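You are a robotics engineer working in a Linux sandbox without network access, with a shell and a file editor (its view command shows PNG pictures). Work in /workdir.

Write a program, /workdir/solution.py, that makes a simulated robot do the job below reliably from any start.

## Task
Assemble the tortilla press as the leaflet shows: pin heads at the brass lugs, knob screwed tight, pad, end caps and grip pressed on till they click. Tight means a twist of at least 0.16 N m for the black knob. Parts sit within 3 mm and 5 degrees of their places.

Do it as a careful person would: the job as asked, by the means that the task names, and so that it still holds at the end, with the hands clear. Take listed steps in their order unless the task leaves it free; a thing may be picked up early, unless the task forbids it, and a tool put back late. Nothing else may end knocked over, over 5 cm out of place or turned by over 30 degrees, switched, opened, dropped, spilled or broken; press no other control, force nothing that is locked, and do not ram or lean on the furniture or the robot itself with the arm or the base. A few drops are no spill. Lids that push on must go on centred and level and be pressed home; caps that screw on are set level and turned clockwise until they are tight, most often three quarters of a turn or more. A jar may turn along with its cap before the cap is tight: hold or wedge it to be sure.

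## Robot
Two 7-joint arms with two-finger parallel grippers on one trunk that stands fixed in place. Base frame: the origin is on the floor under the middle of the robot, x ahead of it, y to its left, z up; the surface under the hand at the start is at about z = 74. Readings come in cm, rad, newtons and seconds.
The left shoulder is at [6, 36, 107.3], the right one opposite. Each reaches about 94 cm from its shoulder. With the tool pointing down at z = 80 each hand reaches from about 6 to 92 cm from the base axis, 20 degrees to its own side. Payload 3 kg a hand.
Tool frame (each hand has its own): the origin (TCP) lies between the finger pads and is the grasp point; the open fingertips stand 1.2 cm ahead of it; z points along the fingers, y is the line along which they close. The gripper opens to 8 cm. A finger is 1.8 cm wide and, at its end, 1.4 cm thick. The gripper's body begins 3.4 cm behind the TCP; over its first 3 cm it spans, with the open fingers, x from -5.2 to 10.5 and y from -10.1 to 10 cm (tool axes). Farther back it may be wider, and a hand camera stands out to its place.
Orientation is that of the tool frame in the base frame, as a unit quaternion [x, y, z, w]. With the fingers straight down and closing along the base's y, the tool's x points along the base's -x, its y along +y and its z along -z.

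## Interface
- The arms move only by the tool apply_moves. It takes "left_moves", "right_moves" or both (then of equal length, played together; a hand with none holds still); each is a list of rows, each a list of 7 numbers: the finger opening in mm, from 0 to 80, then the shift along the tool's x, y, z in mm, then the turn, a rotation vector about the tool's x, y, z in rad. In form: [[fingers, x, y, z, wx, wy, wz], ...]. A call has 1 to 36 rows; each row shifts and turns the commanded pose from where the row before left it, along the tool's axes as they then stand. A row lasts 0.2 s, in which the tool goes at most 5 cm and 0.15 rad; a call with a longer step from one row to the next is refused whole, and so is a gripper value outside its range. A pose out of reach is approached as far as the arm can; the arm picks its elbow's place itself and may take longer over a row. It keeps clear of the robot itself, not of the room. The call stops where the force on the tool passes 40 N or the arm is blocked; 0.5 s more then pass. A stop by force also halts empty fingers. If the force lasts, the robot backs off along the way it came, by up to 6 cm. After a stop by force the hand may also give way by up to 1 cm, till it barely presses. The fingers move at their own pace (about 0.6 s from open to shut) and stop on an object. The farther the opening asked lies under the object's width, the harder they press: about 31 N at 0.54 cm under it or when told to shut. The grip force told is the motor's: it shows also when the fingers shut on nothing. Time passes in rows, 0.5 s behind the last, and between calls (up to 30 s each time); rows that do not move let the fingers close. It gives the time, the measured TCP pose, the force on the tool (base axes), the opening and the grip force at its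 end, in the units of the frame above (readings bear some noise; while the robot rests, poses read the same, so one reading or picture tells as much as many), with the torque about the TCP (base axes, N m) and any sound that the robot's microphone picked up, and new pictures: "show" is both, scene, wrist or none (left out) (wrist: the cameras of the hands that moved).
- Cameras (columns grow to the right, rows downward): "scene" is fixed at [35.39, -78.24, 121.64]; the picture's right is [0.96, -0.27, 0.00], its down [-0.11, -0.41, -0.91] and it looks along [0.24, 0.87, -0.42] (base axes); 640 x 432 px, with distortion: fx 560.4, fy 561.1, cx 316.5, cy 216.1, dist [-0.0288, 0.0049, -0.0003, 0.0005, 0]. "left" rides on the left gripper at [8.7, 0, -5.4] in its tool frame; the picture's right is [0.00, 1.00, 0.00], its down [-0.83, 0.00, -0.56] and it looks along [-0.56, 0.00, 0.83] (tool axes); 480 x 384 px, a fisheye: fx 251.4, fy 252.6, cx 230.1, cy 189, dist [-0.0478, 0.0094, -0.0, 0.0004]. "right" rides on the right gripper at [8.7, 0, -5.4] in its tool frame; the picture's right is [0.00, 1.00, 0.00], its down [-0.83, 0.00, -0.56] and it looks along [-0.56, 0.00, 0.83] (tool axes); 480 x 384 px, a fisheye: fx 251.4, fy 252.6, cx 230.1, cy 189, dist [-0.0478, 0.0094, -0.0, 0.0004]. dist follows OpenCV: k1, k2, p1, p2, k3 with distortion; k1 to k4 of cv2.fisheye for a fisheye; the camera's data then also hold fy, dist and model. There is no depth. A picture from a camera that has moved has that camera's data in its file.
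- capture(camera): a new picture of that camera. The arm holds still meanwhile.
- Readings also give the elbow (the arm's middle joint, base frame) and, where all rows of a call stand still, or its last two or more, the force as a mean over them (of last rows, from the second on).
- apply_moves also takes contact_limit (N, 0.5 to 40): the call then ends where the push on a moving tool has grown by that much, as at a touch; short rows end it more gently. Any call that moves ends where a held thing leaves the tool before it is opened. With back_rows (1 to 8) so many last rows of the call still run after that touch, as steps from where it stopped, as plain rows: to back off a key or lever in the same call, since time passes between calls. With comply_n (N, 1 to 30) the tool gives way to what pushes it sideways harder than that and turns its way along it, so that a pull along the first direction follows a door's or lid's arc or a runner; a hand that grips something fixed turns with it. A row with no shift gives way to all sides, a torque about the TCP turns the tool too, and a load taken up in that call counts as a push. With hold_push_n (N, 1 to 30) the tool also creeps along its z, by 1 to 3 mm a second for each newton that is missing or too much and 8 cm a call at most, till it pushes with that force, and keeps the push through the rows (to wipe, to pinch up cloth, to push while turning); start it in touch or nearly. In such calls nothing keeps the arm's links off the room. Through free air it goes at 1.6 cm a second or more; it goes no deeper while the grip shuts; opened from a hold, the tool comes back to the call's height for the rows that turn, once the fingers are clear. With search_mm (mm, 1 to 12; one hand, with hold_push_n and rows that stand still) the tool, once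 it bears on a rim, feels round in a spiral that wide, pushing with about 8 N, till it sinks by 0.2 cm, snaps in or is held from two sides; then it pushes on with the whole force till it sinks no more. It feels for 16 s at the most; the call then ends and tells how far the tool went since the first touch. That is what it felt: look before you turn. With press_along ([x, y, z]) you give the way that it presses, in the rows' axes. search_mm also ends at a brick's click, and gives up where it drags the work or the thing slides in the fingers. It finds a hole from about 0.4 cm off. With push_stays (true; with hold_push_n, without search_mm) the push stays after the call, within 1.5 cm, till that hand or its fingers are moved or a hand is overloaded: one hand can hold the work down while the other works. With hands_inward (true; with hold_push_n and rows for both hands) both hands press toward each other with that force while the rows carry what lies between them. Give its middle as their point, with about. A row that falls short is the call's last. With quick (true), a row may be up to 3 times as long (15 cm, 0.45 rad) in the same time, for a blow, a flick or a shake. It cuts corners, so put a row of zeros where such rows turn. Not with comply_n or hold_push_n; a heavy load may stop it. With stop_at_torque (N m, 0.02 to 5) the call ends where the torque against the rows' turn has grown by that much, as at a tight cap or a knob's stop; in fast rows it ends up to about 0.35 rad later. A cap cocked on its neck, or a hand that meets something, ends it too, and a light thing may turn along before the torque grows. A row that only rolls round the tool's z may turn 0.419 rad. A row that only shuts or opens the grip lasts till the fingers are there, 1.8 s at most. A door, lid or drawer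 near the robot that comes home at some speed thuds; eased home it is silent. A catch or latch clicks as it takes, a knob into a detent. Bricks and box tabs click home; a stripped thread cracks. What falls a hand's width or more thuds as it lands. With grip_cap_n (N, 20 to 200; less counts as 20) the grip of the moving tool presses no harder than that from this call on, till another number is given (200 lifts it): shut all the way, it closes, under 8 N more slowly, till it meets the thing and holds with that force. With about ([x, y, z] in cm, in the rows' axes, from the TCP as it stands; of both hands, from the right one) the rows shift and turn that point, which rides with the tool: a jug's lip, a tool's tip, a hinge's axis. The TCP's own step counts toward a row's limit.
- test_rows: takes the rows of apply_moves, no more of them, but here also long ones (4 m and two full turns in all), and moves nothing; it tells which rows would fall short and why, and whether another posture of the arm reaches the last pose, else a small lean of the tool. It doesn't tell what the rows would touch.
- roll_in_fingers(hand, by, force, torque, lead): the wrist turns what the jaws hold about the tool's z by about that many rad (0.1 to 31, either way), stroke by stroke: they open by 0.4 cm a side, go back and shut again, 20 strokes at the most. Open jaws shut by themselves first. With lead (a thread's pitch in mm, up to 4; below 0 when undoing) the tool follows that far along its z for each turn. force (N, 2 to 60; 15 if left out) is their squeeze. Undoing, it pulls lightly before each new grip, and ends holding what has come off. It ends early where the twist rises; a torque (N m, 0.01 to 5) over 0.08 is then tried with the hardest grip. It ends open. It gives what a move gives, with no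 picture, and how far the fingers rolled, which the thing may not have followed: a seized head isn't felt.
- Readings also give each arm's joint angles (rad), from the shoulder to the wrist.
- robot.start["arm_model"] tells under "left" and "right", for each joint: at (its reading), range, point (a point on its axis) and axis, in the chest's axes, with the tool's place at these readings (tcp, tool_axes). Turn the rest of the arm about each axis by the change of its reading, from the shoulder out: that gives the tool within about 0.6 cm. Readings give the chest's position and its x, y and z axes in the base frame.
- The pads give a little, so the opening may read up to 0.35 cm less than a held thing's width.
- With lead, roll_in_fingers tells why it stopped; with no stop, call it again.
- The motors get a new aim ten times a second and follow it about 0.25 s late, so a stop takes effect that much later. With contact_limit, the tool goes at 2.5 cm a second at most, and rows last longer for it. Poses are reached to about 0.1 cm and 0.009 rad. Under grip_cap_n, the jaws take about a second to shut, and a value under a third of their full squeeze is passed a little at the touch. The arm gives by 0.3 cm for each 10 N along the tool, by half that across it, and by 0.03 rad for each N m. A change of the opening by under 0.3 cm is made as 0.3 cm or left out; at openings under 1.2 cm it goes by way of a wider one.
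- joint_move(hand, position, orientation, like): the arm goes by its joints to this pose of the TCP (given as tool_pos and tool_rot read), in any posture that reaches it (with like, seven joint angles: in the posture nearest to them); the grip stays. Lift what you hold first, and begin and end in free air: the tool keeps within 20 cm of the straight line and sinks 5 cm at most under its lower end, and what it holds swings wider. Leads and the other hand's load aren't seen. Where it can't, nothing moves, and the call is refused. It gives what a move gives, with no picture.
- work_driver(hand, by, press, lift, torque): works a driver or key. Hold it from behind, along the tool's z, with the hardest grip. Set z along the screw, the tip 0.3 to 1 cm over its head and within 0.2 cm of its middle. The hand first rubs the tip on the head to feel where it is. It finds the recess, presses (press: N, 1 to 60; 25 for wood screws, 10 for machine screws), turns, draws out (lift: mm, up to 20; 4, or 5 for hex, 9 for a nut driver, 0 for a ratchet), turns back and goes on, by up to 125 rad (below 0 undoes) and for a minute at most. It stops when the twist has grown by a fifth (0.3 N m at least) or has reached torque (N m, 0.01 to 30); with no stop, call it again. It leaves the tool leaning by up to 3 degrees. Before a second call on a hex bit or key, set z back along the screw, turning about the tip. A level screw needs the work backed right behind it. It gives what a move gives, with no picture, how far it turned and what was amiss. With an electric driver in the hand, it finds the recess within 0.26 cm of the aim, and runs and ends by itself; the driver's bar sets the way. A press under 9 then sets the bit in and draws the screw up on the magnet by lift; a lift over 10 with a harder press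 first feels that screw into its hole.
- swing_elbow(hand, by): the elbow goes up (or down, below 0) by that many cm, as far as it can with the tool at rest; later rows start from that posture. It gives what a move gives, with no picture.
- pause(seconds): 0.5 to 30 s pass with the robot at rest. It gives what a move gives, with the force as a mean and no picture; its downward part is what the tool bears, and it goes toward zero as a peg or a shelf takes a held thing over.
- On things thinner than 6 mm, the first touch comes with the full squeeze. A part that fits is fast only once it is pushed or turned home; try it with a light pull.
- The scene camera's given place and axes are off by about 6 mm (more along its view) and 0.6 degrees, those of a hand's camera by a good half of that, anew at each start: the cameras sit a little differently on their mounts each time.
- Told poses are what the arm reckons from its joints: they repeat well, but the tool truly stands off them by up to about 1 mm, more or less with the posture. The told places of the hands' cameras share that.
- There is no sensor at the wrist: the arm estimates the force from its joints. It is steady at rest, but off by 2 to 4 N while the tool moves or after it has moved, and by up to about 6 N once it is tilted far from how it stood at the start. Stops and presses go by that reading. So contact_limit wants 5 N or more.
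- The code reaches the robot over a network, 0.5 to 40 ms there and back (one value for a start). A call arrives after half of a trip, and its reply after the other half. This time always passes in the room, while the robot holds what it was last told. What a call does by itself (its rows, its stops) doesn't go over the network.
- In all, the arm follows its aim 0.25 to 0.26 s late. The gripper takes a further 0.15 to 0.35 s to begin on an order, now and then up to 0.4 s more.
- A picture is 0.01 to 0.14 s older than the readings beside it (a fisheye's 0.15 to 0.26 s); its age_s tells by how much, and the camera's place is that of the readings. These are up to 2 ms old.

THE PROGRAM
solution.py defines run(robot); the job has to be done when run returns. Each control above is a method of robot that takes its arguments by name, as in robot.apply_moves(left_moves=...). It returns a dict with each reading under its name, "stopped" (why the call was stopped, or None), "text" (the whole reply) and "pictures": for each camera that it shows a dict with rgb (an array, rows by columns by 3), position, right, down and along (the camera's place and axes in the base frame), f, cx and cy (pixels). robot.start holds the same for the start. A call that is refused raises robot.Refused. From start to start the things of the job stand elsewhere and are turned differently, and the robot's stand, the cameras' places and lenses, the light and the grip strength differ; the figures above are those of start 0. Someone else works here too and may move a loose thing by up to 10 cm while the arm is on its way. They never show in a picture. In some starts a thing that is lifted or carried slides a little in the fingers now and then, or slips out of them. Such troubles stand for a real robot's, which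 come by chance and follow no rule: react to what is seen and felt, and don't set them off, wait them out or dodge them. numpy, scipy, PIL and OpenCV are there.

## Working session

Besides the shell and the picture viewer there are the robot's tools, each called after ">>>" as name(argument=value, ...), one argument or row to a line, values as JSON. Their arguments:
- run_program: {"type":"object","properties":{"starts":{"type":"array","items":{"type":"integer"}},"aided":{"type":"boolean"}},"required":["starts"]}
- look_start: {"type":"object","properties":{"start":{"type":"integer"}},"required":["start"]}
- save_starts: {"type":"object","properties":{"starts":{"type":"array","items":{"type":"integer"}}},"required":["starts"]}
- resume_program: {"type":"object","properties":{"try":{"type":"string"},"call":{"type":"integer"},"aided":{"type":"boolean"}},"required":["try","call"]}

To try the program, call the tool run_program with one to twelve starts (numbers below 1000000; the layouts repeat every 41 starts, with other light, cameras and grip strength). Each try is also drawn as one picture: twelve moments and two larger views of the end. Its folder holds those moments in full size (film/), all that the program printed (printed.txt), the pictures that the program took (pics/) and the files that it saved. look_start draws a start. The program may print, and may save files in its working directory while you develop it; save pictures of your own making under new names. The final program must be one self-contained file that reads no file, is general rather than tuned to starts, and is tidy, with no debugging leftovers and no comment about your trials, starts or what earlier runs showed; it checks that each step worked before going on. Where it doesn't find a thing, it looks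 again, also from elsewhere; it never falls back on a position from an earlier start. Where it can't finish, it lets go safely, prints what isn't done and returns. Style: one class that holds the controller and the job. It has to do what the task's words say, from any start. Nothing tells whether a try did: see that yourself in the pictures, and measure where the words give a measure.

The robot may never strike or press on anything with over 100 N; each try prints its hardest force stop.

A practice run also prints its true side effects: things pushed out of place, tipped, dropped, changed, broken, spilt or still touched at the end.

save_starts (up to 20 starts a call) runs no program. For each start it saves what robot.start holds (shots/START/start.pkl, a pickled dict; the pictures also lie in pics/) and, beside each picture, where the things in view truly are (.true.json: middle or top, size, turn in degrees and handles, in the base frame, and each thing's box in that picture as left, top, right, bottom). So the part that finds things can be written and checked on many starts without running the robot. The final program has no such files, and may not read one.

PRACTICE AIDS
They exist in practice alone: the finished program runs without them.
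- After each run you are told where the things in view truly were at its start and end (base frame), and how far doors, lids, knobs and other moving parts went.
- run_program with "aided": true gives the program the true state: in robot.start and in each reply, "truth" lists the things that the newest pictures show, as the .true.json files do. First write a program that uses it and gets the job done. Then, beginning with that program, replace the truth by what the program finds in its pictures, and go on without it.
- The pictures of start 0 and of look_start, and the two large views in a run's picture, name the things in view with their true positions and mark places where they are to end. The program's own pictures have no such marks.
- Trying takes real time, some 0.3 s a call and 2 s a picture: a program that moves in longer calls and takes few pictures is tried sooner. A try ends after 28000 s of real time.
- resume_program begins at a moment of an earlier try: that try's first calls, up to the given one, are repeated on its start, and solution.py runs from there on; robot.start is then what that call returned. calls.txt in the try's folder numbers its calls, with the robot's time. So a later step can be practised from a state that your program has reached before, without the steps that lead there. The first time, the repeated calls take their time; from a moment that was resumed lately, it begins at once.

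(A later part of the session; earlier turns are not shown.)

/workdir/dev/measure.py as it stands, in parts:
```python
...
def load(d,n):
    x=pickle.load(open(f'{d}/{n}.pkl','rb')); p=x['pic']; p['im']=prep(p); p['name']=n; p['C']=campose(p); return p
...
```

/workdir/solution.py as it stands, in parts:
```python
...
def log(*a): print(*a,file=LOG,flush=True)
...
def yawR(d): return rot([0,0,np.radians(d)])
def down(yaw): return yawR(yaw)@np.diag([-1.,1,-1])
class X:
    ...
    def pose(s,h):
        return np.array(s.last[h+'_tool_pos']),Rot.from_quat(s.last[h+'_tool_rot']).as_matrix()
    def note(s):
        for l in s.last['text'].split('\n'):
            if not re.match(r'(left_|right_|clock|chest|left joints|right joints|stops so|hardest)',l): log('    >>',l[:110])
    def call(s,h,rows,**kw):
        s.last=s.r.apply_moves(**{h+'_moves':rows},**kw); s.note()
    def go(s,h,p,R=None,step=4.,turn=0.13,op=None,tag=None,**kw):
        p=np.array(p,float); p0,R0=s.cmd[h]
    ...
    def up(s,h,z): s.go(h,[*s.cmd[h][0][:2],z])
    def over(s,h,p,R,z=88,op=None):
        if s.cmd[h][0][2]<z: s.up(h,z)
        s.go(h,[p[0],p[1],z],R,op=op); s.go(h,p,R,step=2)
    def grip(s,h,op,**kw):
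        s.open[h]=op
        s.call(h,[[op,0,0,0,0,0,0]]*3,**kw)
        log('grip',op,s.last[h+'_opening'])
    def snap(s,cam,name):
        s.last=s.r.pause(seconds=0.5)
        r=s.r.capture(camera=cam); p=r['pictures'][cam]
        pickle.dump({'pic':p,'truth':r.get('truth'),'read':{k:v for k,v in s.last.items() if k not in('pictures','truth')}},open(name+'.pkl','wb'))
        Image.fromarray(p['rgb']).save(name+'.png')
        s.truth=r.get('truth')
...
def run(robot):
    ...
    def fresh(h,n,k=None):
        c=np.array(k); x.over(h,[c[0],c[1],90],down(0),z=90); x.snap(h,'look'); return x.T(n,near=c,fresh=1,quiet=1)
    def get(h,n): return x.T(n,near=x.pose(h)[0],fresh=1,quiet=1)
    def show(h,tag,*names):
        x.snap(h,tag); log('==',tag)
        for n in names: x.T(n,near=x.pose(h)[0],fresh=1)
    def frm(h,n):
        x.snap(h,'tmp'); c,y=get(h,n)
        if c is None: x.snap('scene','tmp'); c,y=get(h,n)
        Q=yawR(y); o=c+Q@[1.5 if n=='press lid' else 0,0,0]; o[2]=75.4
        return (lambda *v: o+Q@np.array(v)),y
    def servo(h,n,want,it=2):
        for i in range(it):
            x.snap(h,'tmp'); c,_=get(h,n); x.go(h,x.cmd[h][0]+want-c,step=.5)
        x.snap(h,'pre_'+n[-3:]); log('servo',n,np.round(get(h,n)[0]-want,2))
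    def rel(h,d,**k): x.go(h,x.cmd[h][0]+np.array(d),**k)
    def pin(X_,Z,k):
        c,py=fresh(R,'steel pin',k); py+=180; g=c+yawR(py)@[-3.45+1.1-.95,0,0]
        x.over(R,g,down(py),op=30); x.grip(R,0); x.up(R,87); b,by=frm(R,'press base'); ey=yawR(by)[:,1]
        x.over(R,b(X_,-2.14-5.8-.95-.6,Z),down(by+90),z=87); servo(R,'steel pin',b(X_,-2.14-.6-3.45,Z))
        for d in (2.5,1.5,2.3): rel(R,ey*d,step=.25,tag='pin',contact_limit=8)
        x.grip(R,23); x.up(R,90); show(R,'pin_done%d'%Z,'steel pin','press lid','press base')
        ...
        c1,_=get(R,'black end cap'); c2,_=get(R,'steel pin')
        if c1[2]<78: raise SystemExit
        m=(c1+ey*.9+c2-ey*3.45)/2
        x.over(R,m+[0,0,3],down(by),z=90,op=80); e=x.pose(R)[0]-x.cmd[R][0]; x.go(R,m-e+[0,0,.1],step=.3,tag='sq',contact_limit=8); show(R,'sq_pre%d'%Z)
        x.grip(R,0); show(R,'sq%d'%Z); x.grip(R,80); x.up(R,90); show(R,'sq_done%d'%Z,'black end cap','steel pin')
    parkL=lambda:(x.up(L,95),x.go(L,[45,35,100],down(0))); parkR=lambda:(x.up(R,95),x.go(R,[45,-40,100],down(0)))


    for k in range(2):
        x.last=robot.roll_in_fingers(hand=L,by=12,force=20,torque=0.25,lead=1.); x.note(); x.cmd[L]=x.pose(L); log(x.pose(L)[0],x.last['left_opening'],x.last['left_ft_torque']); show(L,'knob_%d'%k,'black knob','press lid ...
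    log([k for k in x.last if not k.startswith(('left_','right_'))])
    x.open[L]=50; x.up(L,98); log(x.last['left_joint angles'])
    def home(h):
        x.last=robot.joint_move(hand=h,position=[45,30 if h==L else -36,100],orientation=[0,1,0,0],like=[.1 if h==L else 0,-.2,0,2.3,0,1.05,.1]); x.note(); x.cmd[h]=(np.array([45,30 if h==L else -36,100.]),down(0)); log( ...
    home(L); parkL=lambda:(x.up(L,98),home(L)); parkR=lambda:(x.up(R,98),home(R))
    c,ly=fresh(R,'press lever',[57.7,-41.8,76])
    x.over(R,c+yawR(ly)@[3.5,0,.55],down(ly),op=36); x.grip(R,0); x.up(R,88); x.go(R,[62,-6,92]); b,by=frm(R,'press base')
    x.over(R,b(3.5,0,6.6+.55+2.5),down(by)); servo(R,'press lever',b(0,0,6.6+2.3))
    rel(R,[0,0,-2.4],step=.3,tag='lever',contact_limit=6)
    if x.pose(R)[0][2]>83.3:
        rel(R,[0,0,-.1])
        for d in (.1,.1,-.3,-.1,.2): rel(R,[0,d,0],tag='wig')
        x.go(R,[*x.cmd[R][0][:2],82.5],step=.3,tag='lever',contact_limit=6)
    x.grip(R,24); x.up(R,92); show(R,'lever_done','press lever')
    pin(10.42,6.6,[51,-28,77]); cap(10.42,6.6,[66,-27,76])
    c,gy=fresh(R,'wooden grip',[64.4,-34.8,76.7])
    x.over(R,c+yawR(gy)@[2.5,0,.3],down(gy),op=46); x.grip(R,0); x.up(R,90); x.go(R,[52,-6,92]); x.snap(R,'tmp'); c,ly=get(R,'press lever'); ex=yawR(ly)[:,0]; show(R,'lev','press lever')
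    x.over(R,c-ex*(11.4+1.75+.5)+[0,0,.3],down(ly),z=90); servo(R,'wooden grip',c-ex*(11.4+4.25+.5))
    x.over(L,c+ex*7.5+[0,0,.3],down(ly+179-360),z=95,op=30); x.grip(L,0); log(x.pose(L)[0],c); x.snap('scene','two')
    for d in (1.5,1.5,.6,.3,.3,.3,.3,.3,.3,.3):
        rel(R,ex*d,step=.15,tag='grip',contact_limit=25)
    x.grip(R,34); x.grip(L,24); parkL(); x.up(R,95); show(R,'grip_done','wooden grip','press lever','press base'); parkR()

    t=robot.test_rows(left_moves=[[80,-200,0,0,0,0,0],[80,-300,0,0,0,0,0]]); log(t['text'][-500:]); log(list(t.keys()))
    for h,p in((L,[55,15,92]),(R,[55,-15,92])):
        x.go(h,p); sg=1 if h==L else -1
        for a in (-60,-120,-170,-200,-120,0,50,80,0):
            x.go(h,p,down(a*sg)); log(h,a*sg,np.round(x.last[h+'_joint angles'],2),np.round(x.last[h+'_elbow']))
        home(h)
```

View /workdir/runs/013_start38/film.png

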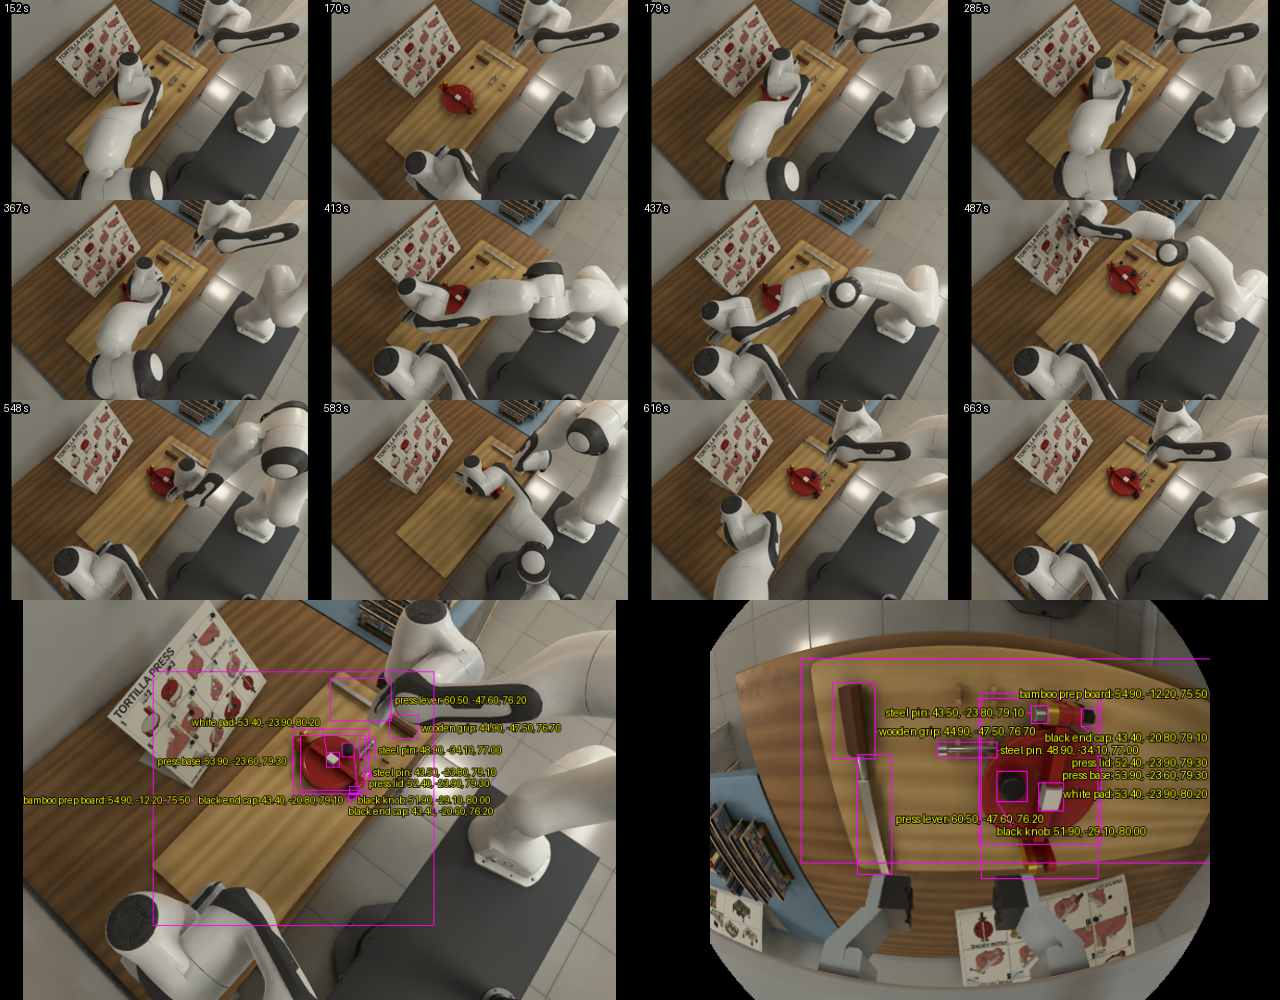

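```bash
cd /workdir && sed -n 168,200p runs/013_start38/calls.txt; python3 - <<'E'
s=open('solution.py').read()
a=s.index("    for k in range(2):\n        x.last=robot.roll")
b=s.index("    def home(h):")
s=s[:a]+s[b:]
s=s.replace("    home(L); parkL=","    x.open[L]=50; x.up(L,98); home(L); parkL=")
s=s.replace("""    c,ly=fresh(R,'press lever',[57.7,-41.8,76])
    x.over(R,c+yawR(ly)@[3.5,0,.55],down(ly),op=36); x.grip(R,0); x.up(R,88); x.go(R,[62,-6,92]); b,by=frm(R,'press base')
""","""    for k in range(3):
        c,ly=fresh(R,'press lever',[57.7,-41.8,76])
        x.over(R,c+yawR(ly)@[2.5,0,.55],down(ly),op=36); x.grip(R,0); x.up(R,88)
        if not x.last['stopped']: break
    x.go(R,[62,-6,92]); b,by=frm(R,'press base')
""")
s=s.replace("x.over(R,b(3.5,0,6.6+.55+2.5)","x.over(R,b(2.5,0,6.6+.55+2.5)")
s=s.replace("""        x.over(R,g,down(py),op=30); x.grip(R,0); x.up(R,87); b,by""","""        x.over(R,g,down(py),op=30); x.grip(R,0); x.up(R,87); b,by""")
s=s.replace("""    def note(s):
""","""    def note(s):
        if 'left the tool' in s.last['text']:
            s.n=getattr(s,'n',0)+1
            if s.n>1: log('second slip'); raise SystemExit
        if 'out of reach' in s.last['text'] or 'passed its limit' in s.last['text']: log(s.last['text']); raise SystemExit
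""")
a=s.index("    t=robot.test_rows")
s=s[:a]
open('solution.py','w').write(s)
E
tail -30 solution.py
```

```text
168 285.6 s capture
169 328.8 s roll_in_fingers
170 329.8 s pause
171 366.8 s roll_in_fingers
172 367.8 s pause
173 367.8 s capture
174 380.7 s roll_in_fingers
175 381.7 s pause
176 381.7 s capture
177 383.4 s apply_moves
178 387.4 s joint_move
179 388.9 s apply_moves
180 390.4 s apply_moves
181 391.4 s pause
182 391.4 s capture
183 393.0 s apply_moves
184 394.7 s apply_moves
185 396.2 s apply_moves
186 397.6 s apply_moves
187 400.9 s apply_moves
188 401.9 s pause
189 401.9 s capture
190 402.9 s apply_moves
191 404.6 s apply_moves
192 405.6 s pause
193 405.6 s capture
194 413.5 s apply_moves
195 420.7 s apply_moves
196 421.7 s apply_moves
197 422.7 s pause
198 422.7 s capture
199 423.5 s apply_moves
200 424.2 s apply_moves
        m=(c1+ey*.9+c2-ey*3.45)/2
        x.over(R,m+[0,0,3],down(by),z=90,op=80); e=x.pose(R)[0]-x.cmd[R][0]; x.go(R,m-e+[0,0,.1],step=.3,tag='sq',contact_limit=8); show(R,'sq_pre%d'%Z)
        x.grip(R,0); show(R,'sq%d'%Z); x.grip(R,80); x.up(R,90); show(R,'sq_done%d'%Z,'black end cap','steel pin')
    parkL=lambda:(x.up(L,95),x.go(L,[45,35,100],down(0))); parkR=lambda:(x.up(R,95),x.go(R,[45,-40,100],down(0)))


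    def home(h):
        x.last=robot.joint_move(hand=h,position=[45,30 if h==L else -36,100],orientation=[0,1,0,0],like=[.1 if h==L else 0,-.2,0,2.3,0,1.05,.1]); x.note(); x.cmd[h]=(np.array([45,30 if h==L else -36,100.]),down(0)); log('home',x.last[h+'_joint angles'],x.pose(h)[0])
    x.open[L]=50; x.up(L,98); home(L); parkL=lambda:(x.up(L,98),home(L)); parkR=lambda:(x.up(R,98),home(R))
    for k in range(3):
        c,ly=fresh(R,'press lever',[57.7,-41.8,76])
        x.over(R,c+yawR(ly)@[2.5,0,.55],down(ly),op=36); x.grip(R,0); x.up(R,88)
        if not x.last['stopped']: break
    x.go(R,[62,-6,92]); b,by=frm(R,'press base')
    x.over(R,b(2.5,0,6.6+.55+2.5),down(by)); servo(R,'press lever',b(0,0,6.6+2.3))
    rel(R,[0,0,-2.4],step=.3,tag='lever',contact_limit=6)
    if x.pose(R)[0][2]>83.3:
        rel(R,[0,0,-.1])
        for d in (.1,.1,-.3,-.1,.2): rel(R,[0,d,0],tag='wig')
        x.go(R,[*x.cmd[R][0][:2],82.5],step=.3,tag='lever',contact_limit=6)
    x.grip(R,24); x.up(R,92); show(R,'lever_done','press lever')
    pin(10.42,6.6,[51,-28,77]); cap(10.42,6.6,[66,-27,76])
    c,gy=fresh(R,'wooden grip',[64.4,-34.8,76.7])
    x.over(R,c+yawR(gy)@[2.5,0,.3],down(gy),op=46); x.grip(R,0); x.up(R,90); x.go(R,[52,-6,92]); x.snap(R,'tmp'); c,ly=get(R,'press lever'); ex=yawR(ly)[:,0]; show(R,'lev','press lever')
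    x.over(R,c-ex*(11.4+1.75+.5)+[0,0,.3],down(ly),z=90); servo(R,'wooden grip',c-ex*(11.4+4.25+.5))
    x.over(L,c+ex*7.5+[0,0,.3],down(ly+179-360),z=95,op=30); x.grip(L,0); log(x.pose(L)[0],c); x.snap('scene','two')
    for d in (1.5,1.5,.6,.3,.3,.3,.3,.3,.3,.3):
        rel(R,ex*d,step=.15,tag='grip',contact_limit=25)
    x.grip(R,34); x.grip(L,24); parkL(); x.up(R,95); show(R,'grip_done','wooden grip','press lever','press base'); parkR()
```

>>> resume_program(
  try="runs/013_start38",
  call=176,
  aided=true,
)

```text
start 38: the program ran to its end; ended at 406 s after 19 calls; force stops 0; side effects: none; picture: runs/014_start38/film.png
truly, at the start (base frame, cm): press base middle [58.7, -6.3, 79.3], turned -89.0 degrees; press lid middle [63.6, 22.1, 76.9], turned 60.0 degrees; press lever middle [57.7, -41.8, 76.2], turned -89.0 degrees; steel pin middle [44.5, -27.8, 77.0], turned -179.0 degrees; steel pin middle [51.0, -27.7, 77.0], turned -179.0 degrees; white pad middle [43.8, -2.9, 76.3], turned 119.0 degrees; black knob middle [42.4, 27.3, 76.8], turned 28.0 degrees; wooden grip middle [64.4, -34.8, 76.7], turned -89.0 degrees; black end cap middle [59.9, -21.4, 76.2], turned 90.0 degrees; black end cap middle [66.0, -26.8, 76.2], turned 90.0 degrees; bamboo prep board middle [56.7, -6.4, 75.5], turned -89.0 degrees
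truly, at the end (base frame, cm): press base middle [58.8, -6.3, 79.3], turned -89.0 degrees; press lid middle [57.2, -6.2, 79.3], turned -88.0 degrees; press lever middle [57.9, -41.7, 76.2], turned -87.0 degrees; steel pin middle [48.3, -6.5, 79.1], turned -179.0 degrees; steel pin middle [51.0, -27.7, 77.0], turned -179.0 degrees; white pad middle [58.2, -6.1, 80.2], turned 92.0 degrees; black knob middle [56.9, -11.4, 80.0], turned 132.0 degrees; wooden grip middle [64.4, -34.8, 76.7], turned -89.0 degrees; black end cap middle [48.3, -3.4, 79.1], turned -180.0 degrees; black end cap middle [66.0, -26.8, 76.2], turned 90.0 degrees; short stadium wall middle [72.0, -74.5, 77.7], turned 0.0 degrees; bamboo prep board middle [56.7, -6.4, 75.5], turned -89.0 degrees; short stadium wall middle [72.0, -78.5, 77.7], turned 0.0 degrees; leaflet middle [89.9, -12.5, 87.3], turned -88.0 degrees; wall holder middle [72.0, -80.5, 75.2], turned -90.0 degrees; long stadium wall middle [72.0, -82.5, 77.7], turned 0.0 degrees
```

```bash
cd /workdir && cat runs/014_start38/log.txt; tail -22 runs/014_start38/calls.txt
```

```text
home [-0.143, -0.384, 0.3, 2.656, 0.145, 0.86, 0.045] [44.97 30.01 99.99]
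grip 0 1.57
    >> stopped in row 3 (right hand): the held thing left the tool; the commanded pose is now the measured one
grip 0 1.57
second slip
174 380.7 s roll_in_fingers
175 381.7 s pause
176 381.7 s capture
177 383.2 s apply_moves
178 387.3 s joint_move
179 388.8 s apply_moves
180 389.5 s apply_moves
181 390.5 s pause
182 390.5 s capture
183 392.7 s apply_moves
184 394.4 s apply_moves
185 396.2 s apply_moves
186 397.2 s apply_moves
187 398.0 s apply_moves
188 398.7 s apply_moves
189 399.4 s apply_moves
190 400.4 s pause
191 400.4 s capture
192 401.8 s apply_moves
193 403.5 s apply_moves
194 405.0 s apply_moves
195 406.2 s apply_moves
```

View /workdir/runs/014_start38/film.png

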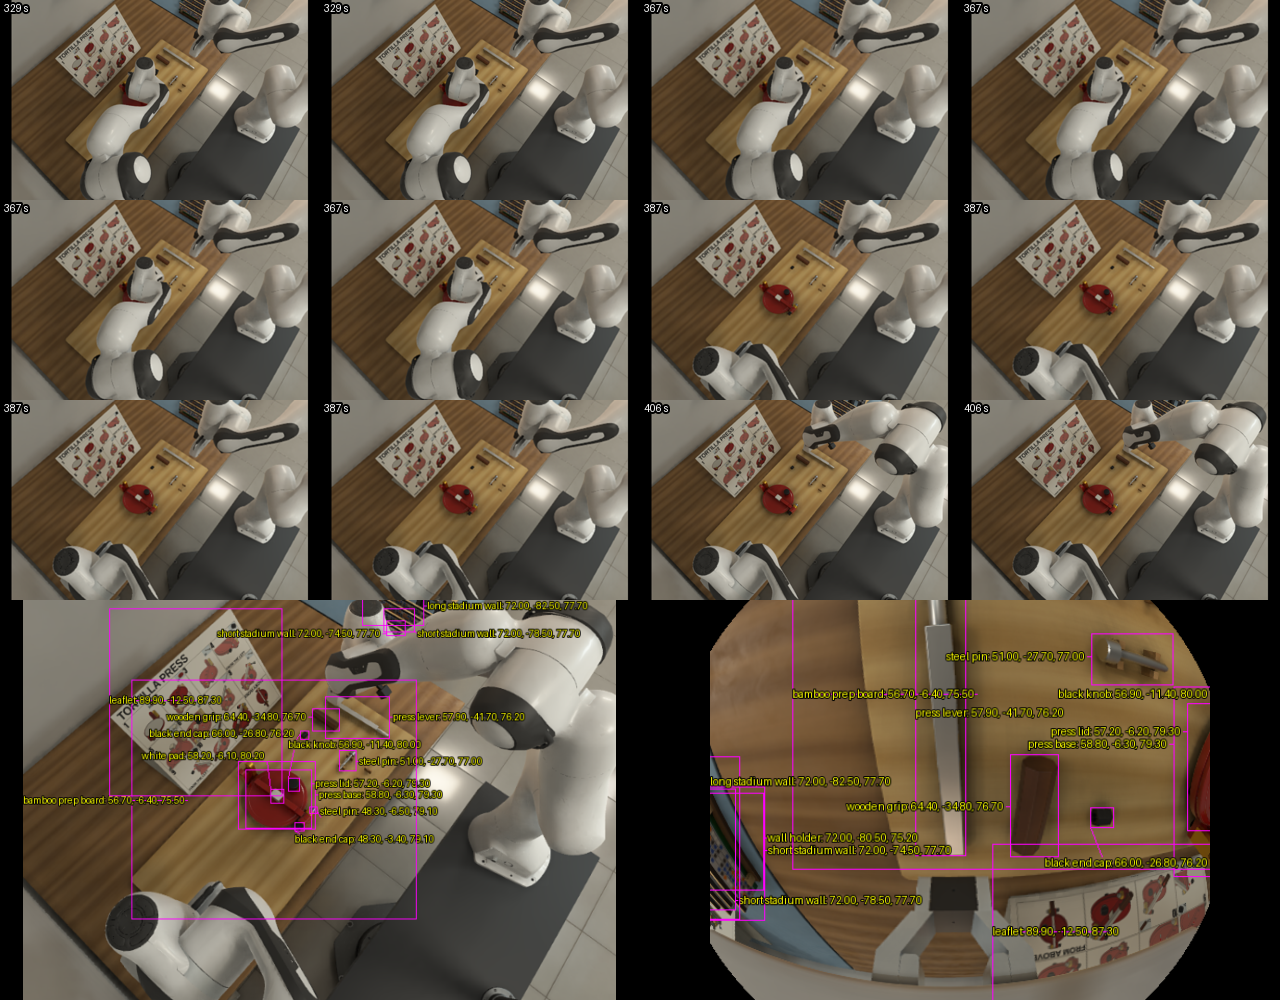

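```bash
cd /workdir && grep -n "lever" runs/01[01]*/solution.py | head; grep -n -i "left the tool\|thud" runs/*/log.txt runs/*/printed.txt
```

```text
runs/010_start38/solution.py:66:        x.grip(R,36); x.up(R,90); show(R,'pin_done%d'%Z,'steel pin','press lid','press lever')
runs/010_start38/solution.py:103:    c,ly=fresh(R,'press lever')
runs/010_start38/solution.py:105:    x.over(R,b(3.5,0,6.6+.7+2.5),down(by)); show(R,'lever_pre','press lever')
runs/010_start38/solution.py:106:    for z in (1.5,.5,0,-.15): x.go(R,b(3.5,0,7.3+z),step=.3,tag='lever',contact_limit=10)
runs/010_start38/solution.py:107:    x.grip(R,36); x.up(R,92); show(R,'lever_done','press lever')
runs/011_start38/solution.py:109:    c,ly=fresh(R,'press lever')
runs/011_start38/solution.py:111:    x.over(R,b(3.5,0,6.6+.7+2.5),down(by)); servo(R,'press lever',b(0,0,6.6+2.3))
runs/011_start38/solution.py:112:    rel(R,[0,0,-2.4],step=.3,tag='lever',contact_limit=6)
runs/011_start38/solution.py:113:    x.grip(R,24); x.up(R,92); show(R,'lever_done','press lever')
runs/011_start38/solution.py:116:    x.over(R,c+yawR(gy)@[-1,0,.3],down(gy),op=46); x.grip(R,0); x.up(R,90); x.snap(R,'tmp'); c,ly=get(R,'press lever'); ex=yawR(ly)[:,0]
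runs/011_start38/log.txt:48:    >> stopped in row 3 (left hand): the held thing left the tool; the commanded pose is now the measured one
runs/012_start38/log.txt:2:    >> stopped in row 3 (left hand): the held thing left the tool; the commanded pose is now the measured one
runs/012_start38/log.txt:125:    >> heard: thud
runs/013_start38/log.txt:19:    >> heard: thud
runs/013_start38/log.txt:20:    >> stopped in row 3 (right hand): the held thing left the tool; the commanded pose is now the measured one
runs/014_start38/log.txt:3:    >> stopped in row 3 (right hand): the held thing left the tool; the commanded pose is now the measured one
```

```bash
cd /workdir && python3 - <<'E'
s=open('solution.py').read()
s=s.replace("if s.n>1: log('second slip')","if s.n>3: log('second slip')")
s=s.replace("x.open[L]=50; x.up(L,98); home(L); parkL=","parkL=")
s=s.replace("""        x.over(R,g,down(py),op=30); x.grip(R,0); x.up(R,87); b,by""","""        x.over(R,g,down(py),op=30); x.grip(R,0); x.up(R,87)
        if x.last['stopped']: raise SystemExit
        b,by""")
s=s.replace("        if not x.last['stopped']: break\n","        log(x.pose(R)[0],x.last['right_opening'],x.last['right_contact_force'])\n        if not x.last['stopped']: break\n")
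open('solution.py','w').write(s)
E
```

```text
(no output)
```

>>> resume_program(
  try="runs/014_start38",
  call=195,
  aided=true,
)

```text
start 38: the program ran to its end; ended at 435 s after 18 calls; force stops 0; side effects: none; picture: runs/015_start38/film.png
truly, at the start (base frame, cm): press base middle [58.7, -6.3, 79.3], turned -89.0 degrees; press lid middle [63.6, 22.1, 76.9], turned 60.0 degrees; press lever middle [57.7, -41.8, 76.2], turned -89.0 degrees; steel pin middle [44.5, -27.8, 77.0], turned -179.0 degrees; steel pin middle [51.0, -27.7, 77.0], turned -179.0 degrees; white pad middle [43.8, -2.9, 76.3], turned 119.0 degrees; black knob middle [42.4, 27.3, 76.8], turned 28.0 degrees; wooden grip middle [64.4, -34.8, 76.7], turned -89.0 degrees; black end cap middle [59.9, -21.4, 76.2], turned 90.0 degrees; black end cap middle [66.0, -26.8, 76.2], turned 90.0 degrees; bamboo prep board middle [56.7, -6.4, 75.5], turned -89.0 degrees
truly, at the end (base frame, cm): press base middle [58.8, -6.3, 79.3], turned -89.0 degrees; press lid middle [57.2, -6.2, 79.3], turned -88.0 degrees; press lever middle [57.6, -41.6, 76.2], turned -90.0 degrees; steel pin middle [48.3, -6.5, 79.1], turned -179.0 degrees; steel pin middle [51.0, -27.7, 77.0], turned -179.0 degrees; white pad middle [58.2, -6.1, 80.2], turned 92.0 degrees; black knob middle [56.9, -11.4, 80.0], turned 132.0 degrees; wooden grip middle [64.4, -34.8, 76.7], turned -89.0 degrees; black end cap middle [48.3, -3.4, 79.1], turned -180.0 degrees; black end cap middle [66.0, -26.8, 76.2], turned 90.0 degrees; bamboo prep board middle [56.7, -6.4, 75.5], turned -89.0 degrees; leaflet middle [89.9, -12.5, 87.3], turned -88.0 degrees
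```

```bash
cd /workdir && cat runs/015_start38/log.txt
```

```text
    >> heard: thud
grip 0 0.0
[ 58.89 -41.72  87.98] 0.0 [-0.4, -0.2, 0.6]
clock: 435.1
left_tool_pos: [44.98, 30.0, 99.99]
left_tool_rot: [-0.001, 1.0, 0.001, 0.0]
left_contact_force: [0.2, 0.0, 0.3]
left_ft_torque: [0.0, 0.02, -0.37]
left_opening: 5.12
left_finger_force: 0.1
left_joint angles: [-0.141, -0.384, 0.3, 2.655, 0.143, 0.862, 0.044]
left_elbow: [1.9, 32.9, 139.59]
right_tool_pos: [62.0, 21.16, 91.36]
right_tool_rot: [-0.008, 1.0, -0.001, 0.001]
right_contact_force: [-0.2, -0.2, 0.7]
right_ft_torque: [0.03, -0.05, -0.12]
right_opening: 0.0
right_finger_force: 20.2
right_joint angles: [0.487, 1.269, 0.901, 0.667, -0.857, 1.438, 0.983]
right_elbow: [30.97, -15.41, 111.82]
right hand out of reach, approached as far as the arm can: row 22 (row 22: the arm would meet the other arm; short by 0.5 cm and 0.0 rad)
right joints allow a turn about the tool's z of: [0.349, -4.538]
chest position: [-0.02, 0.01, 107.29]
chest axes: [[1.0, 0.0, 0.0001], [0.0, 1.0, 0.0], [-0.0001, 0.0, 1.0]]
```

```bash
cd /workdir && python3 - <<'E'
import pickle
x=pickle.load(open('runs/015_start38/look.pkl','rb'))
print([ (t['name'],t['centre'],t['tilt'],t['yaw']) for t in x['truth'] if 'lever' in t['name']], x['read']['right_opening'], x['read']['right_tool_pos'])
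x=pickle.load(open('runs/014_start38/look.pkl','rb'))
print([ (t['name'],t['centre'],t['tilt'],t['yaw']) for t in x['truth'] if 'lever' in t['name']], x['read']['right_opening'], x['read']['right_tool_pos'])
print(x['truth'][0])
E
tail -22 runs/015_start38/calls.txt
```

```text
[('press lever', [56.3, -41.7, 89.3], 90, -90.0)] 1.57 [57.82, -41.79, 90.0]
[('press lever', [57.8, -41.5, 76.2], 90, -91.0)] 0.0 [57.71, -41.81, 90.03]
{'name': 'press base', 'centre': [58.8, -6.3, 79.3], 'size': [17.0, 23.2, 7.8], 'yaw': -89.0, 'tilt': 0, 'foot_top_z': [75.4, 83.2]}
192 401.8 s apply_moves
193 403.5 s apply_moves
194 405.0 s apply_moves
195 406.1 s apply_moves
196 406.8 s apply_moves
197 407.5 s apply_moves
198 408.3 s apply_moves
199 409.3 s pause
200 409.3 s capture
201 410.6 s apply_moves
202 411.4 s apply_moves
203 413.1 s apply_moves
204 413.8 s apply_moves
205 416.3 s apply_moves
206 417.3 s pause
207 417.3 s capture
208 418.4 s apply_moves
209 419.3 s apply_moves
210 420.3 s pause
211 420.3 s capture
212 428.2 s apply_moves
213 435.1 s apply_moves
```

View /workdir/runs/015_start38/look.png

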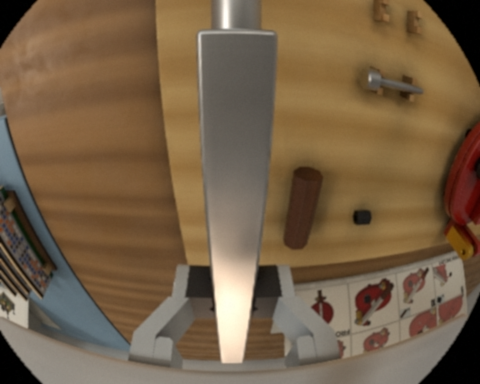

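```bash
cd /workdir && python3 - <<'E'
s=open('solution.py').read()
s=s.replace("""    for k in range(3):
        c,ly=fresh(R,'press lever'""","""    for k in range(3):
        x.last=robot.pause(seconds=1)
        if x.last['right_opening']>1 and x.last['right_finger_force']>5: break
        c,ly=fresh(R,'press lever'""")
s=s.replace("        if not x.last['stopped']: break\n","")
s=s.replace("c,_=get(h,n); x.go(h,x.cmd[h][0]+want-c,step=.5)","c,_=get(h,n); assert np.linalg.norm(want-c)<3; x.go(h,x.cmd[h][0]+want-c,step=.5)")
open('solution.py','w').write(s)
E
```

```text
(no output)
```

>>> resume_program(
  try="runs/014_start38",
  call=195,
  aided=true,
)

```text
start 38: the program ran to its end; ended at 545 s after 126 calls; force stops 0; side effects: tp grip is still touched; picture: runs/016_start38/film.png
truly, at the start (base frame, cm): press base middle [58.7, -6.3, 79.3], turned -89.0 degrees; press lid middle [63.6, 22.1, 76.9], turned 60.0 degrees; press lever middle [57.7, -41.8, 76.2], turned -89.0 degrees; steel pin middle [44.5, -27.8, 77.0], turned -179.0 degrees; steel pin middle [51.0, -27.7, 77.0], turned -179.0 degrees; white pad middle [43.8, -2.9, 76.3], turned 119.0 degrees; black knob middle [42.4, 27.3, 76.8], turned 28.0 degrees; wooden grip middle [64.4, -34.8, 76.7], turned -89.0 degrees; black end cap middle [59.9, -21.4, 76.2], turned 90.0 degrees; black end cap middle [66.0, -26.8, 76.2], turned 90.0 degrees; bamboo prep board middle [56.7, -6.4, 75.5], turned -89.0 degrees
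truly, at the end (base frame, cm): press base middle [58.7, -6.4, 79.3], turned -89.0 degrees; press lid middle [57.1, -6.2, 79.3], turned -88.0 degrees; press lever middle [58.6, -6.3, 82.0], turned -89.0 degrees; steel pin middle [48.3, -6.5, 79.1], turned -179.0 degrees; steel pin middle [69.2, -6.2, 81.9], turned -179.0 degrees; white pad middle [58.1, -6.1, 80.2], turned 92.0 degrees; black knob middle [56.8, -11.4, 80.0], turned 132.0 degrees; wooden grip middle [42.4, -6.5, 82.0], turned -88.0 degrees; black end cap middle [48.2, -3.4, 79.1], turned 180.0 degrees; black end cap middle [69.1, -3.2, 81.9], turned -180.0 degrees; bamboo prep board middle [56.7, -6.4, 75.5], turned -89.0 degrees; leaflet middle [89.9, -12.5, 87.3], turned -88.0 degrees
```

```bash
cd /workdir && cat runs/016_start38/log.txt
```

```text
grip 0 1.57
[ 61.32 -41.49  87.93] 1.57 [-0.7, 0.1, -2.0]
servo press lever [ 0.   0.1 -0. ]
    >> stopped in row 8 (right hand): the force on the tool changed by as much as was asked; the commanded pose now l
lever at [61.38 -6.23 83.88] err [-0.02  0.03  0.83] F [-1.6, 0.0, 0.5]
wig at [61.35 -6.17 83.86] err [-0.03 -0.04  0.08] F [-0.8, -1.0, 5.9]
wig at [61.35 -6.04 83.87] err [-0.03 -0.01  0.09] F [-2.6, -1.5, 3.8]
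wig at [61.3  -6.27 83.86] err [-0.08  0.06  0.08] F [-1.4, 0.6, 2.9]
wig at [61.32 -6.46 83.7 ] err [-0.06 -0.03 -0.08] F [0.0, 1.8, -0.3]
wig at [61.38 -6.31 83.76] err [ 0.   -0.08 -0.02] F [-0.2, -2.7, 0.5]
    >> stopped in row 5 (right hand): the force on the tool changed by as much as was asked; the commanded pose now l
lever at [61.41 -6.28 82.99] err [ 0.03 -0.05  0.49] F [-0.2, -2.0, -1.8]
grip 24 2.37
== lever_done
press lever [58.8, -6.3, 82.0] -89.0 90
grip 0 1.69
servo steel pin [-0.03  0.01  0.  ]
pin at [ 69.37 -13.12  82.12] err [-0.02  0.1   0.12] F [-1.3, -0.8, -1.0]
pin at [ 69.32 -11.66  82.11] err [-0.05  0.06  0.11] F [0.1, -1.1, -0.8]
pin at [69.32 -9.44 82.1 ] err [-0.01 -0.02  0.1 ] F [-2.0, -3.4, -0.9]
grip 23 2.29
== pin_done6
steel pin [69.2, -6.1, 81.9] -178.0 90
press lid [57.2, -6.2, 79.3] -88.0 0
press base [58.8, -6.3, 79.3] -89.0 0
grip 0 1.77
servo black end cap [-0.02  0.05  0.  ]
cap at [69.22 -2.85 82.55] err [-0.07  0.11  0.15] F [-0.1, 1.2, 1.2]
grip 23 2.26
== cap_on6
black end cap [69.1, -3.1, 81.9] -179.0 90
steel pin [69.2, -6.3, 81.9] -179.0 90
sq at [69.23 -6.08 82.06] err [-0.09 -0.01  0.18] F [-0.7, 0.1, -0.1]
== sq_pre6
    >> heard: snap
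grip 0 7.35
== sq6
grip 80 8.0
== sq_done6
black end cap [69.1, -3.2, 81.9] -180.0 90
steel pin [69.2, -6.2, 81.9] -179.0 90
grip 0 2.56
== lev
press lever [58.6, -6.3, 82.0] -89.0 90
servo wooden grip [-0.05  0.08  0.  ]
clock: 545.5
left_tool_pos: [59.22, 5.58, 96.59]
left_tool_rot: [0.873, -0.488, -0.002, 0.001]
left_contact_force: [-0.5, 1.2, 1.5]
left_ft_torque: [-0.25, -0.07, 0.06]
left_opening: 3.01
left_finger_force: 0.0
left_joint angles: [1.63, 0.89, -1.36, 1.869, 0.939, 1.229, 2.073]
left_elbow: [12.5, 9.91, 125.8]
left hand out of reach, approached as far as the arm can: row 18 (row 18: the arm would meet the other arm; short by 1.7 cm and 0.122 rad)
right_tool_pos: [45.03, -6.5, 82.45]
right_tool_rot: [-0.011, 1.0, 0.001, 0.001]
right_contact_force: [0.1, 0.8, 0.7]
right_ft_torque: [0.0, 0.07, -0.11]
right_opening: 2.56
right_finger_force: 26.0
right_joint angles: [1.557, 0.469, -0.829, 2.388, 0.716, 0.534, 0.122]
right_elbow: [12.3, -16.79, 132.91]
left joints allow a turn about the tool's z of: [6.109, 0.0]
chest position: [-0.01, 0.01, 107.29]
chest axes: [[1.0, -0.0001, 0.0], [0.0001, 1.0, 0.0], [0.0, 0.0, 1.0]]
```

```bash
cd /workdir && tail -12 runs/016_start38/calls.txt
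python3 - <<'E'
s=open('/workdir/solution.py').read()
a=s.index("    for k in range(3):\n        x.last=robot.pause")
s=s[:a]+"""    x.snap(R,'tmp'); c,ly=get(R,'press lever'); ex=yawR(ly)[:,0]; log(c,ly,x.last['right_joint angles'],x.last['right_elbow'])
    x.last=robot.swing_elbow(hand=R,by=6); x.note(); log(x.last['right_joint angles'],x.last['right_elbow'],x.pose(R)[0]); x.cmd[R]=(x.cmd[R][0],x.cmd[R][1])
    servo(R,'wooden grip',c-ex*(11.4+4.25+.5))
    for d in (1.5,1.5,.6,.3,.3,.3):
        rel(R,ex*d,step=.15,tag='grip1',contact_limit=7)
        if x.last['stopped']: break
    show(R,'grip_loose','wooden grip','press lever','press base')
    x.go(L,[62,15,98],down(-90)); x.go(L,[66,5,98],down(-170)); log(x.last['left_joint angles'],x.last['left_elbow'])
    x.over(L,c+ex*7.5+[0,0,.3],down(ly+180),z=95,op=30); x.grip(L,0); log(x.pose(L)[0],c); x.snap('scene','two')
    for d in (.2,.2,.2,.2,.2,.2,.2,.2,.2):
        rel(R,ex*d,step=.1,tag='grip',contact_limit=25); log(x.last['left_contact_force'])
        if 'snap' in x.last['text'] or 'click' in x.last['text'] or abs(x.last['right_contact_force'][0])>30: break
    x.grip(R,34); x.grip(L,24); parkL(); x.up(R,95); show(R,'grip_done','wooden grip','press lever','press base'); parkR()
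"""
open('/workdir/solution.py','w').write(s)
E
```

```text
310 533.1 s capture
311 534.2 s apply_moves
312 535.7 s apply_moves
313 536.7 s pause
314 536.7 s capture
315 537.5 s apply_moves
316 538.5 s pause
317 538.5 s capture
318 539.4 s apply_moves
319 540.4 s pause
320 540.4 s capture
321 545.5 s apply_moves
```

>>> resume_program(
  try="runs/016_start38",
  call=320,
  aided=true,
)

```text
start 38: the program ran to its end; ended at 544 s after 3 calls; force stops 0; side effects: tp grip is still touched; picture: runs/017_start38/film.png
truly, at the start (base frame, cm): press base middle [58.7, -6.3, 79.3], turned -89.0 degrees; press lid middle [63.6, 22.1, 76.9], turned 60.0 degrees; press lever middle [57.7, -41.8, 76.2], turned -89.0 degrees; steel pin middle [44.5, -27.8, 77.0], turned -179.0 degrees; steel pin middle [51.0, -27.7, 77.0], turned -179.0 degrees; white pad middle [43.8, -2.9, 76.3], turned 119.0 degrees; black knob middle [42.4, 27.3, 76.8], turned 28.0 degrees; wooden grip middle [64.4, -34.8, 76.7], turned -89.0 degrees; black end cap middle [59.9, -21.4, 76.2], turned 90.0 degrees; black end cap middle [66.0, -26.8, 76.2], turned 90.0 degrees; bamboo prep board middle [56.7, -6.4, 75.5], turned -89.0 degrees
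truly, at the end (base frame, cm): press base middle [58.8, -6.4, 79.3], turned -89.0 degrees; press lid middle [57.2, -6.2, 79.3], turned -88.0 degrees; press lever middle [57.6, -6.2, 82.3], turned -91.0 degrees; steel pin middle [48.3, -6.4, 79.1], turned -179.0 degrees; steel pin middle [69.2, -6.2, 81.9], turned -180.0 degrees; white pad middle [58.2, -6.1, 80.2], turned 92.0 degrees; black knob middle [56.9, -11.4, 80.0], turned 132.0 degrees; wooden grip middle [42.5, -6.4, 81.9], turned -89.0 degrees; black end cap middle [48.3, -3.4, 79.1], turned 180.0 degrees; black end cap middle [69.2, -3.2, 81.9], turned 167.0 degrees; bamboo prep board middle [56.8, -6.4, 75.5], turned -89.0 degrees; leaflet middle [89.9, -12.5, 87.3], turned -88.0 degrees
```

```bash
cd /workdir && cat runs/017_start38/log.txt
```

```text
[57.5 -6.2 82.3] -1.0 [1.518, 0.445, -0.792, 2.393, 0.674, 0.513, 0.15] [12.89, -17.51, 133.32]
clock: 543.9
left_tool_pos: [45.01, 29.98, 100.01]
left_tool_rot: [-0.001, 1.0, 0.001, 0.0]
left_contact_force: [-0.5, 0.4, -0.5]
left_ft_torque: [0.01, -0.12, 0.1]
left_opening: 5.12
left_finger_force: 0.2
left_joint angles: [-0.141, -0.384, 0.298, 2.655, 0.143, 0.86, 0.044]
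left_elbow: [1.9, 33.0, 139.59]
right_tool_pos: [45.1, -6.4, 82.64]
right_tool_rot: [-0.012, 1.0, 0.002, 0.003]
right_contact_force: [-1.6, 0.6, 6.0]
right_ft_torque: [0.0, -0.24, 0.0]
right_opening: 2.55
right_finger_force: 25.7
right_joint angles: [1.133, 0.333, -0.442, 2.421, 0.339, 0.433, 0.382]
right_elbow: [16.57, -21.69, 134.7]
right hand out of reach, approached as far as the arm can: row 1
chest position: [-0.02, 0.0, 107.29]
chest axes: [[1.0, 0.0, 0.0001], [0.0, 1.0, 0.0], [-0.0001, 0.0, 1.0]]
```

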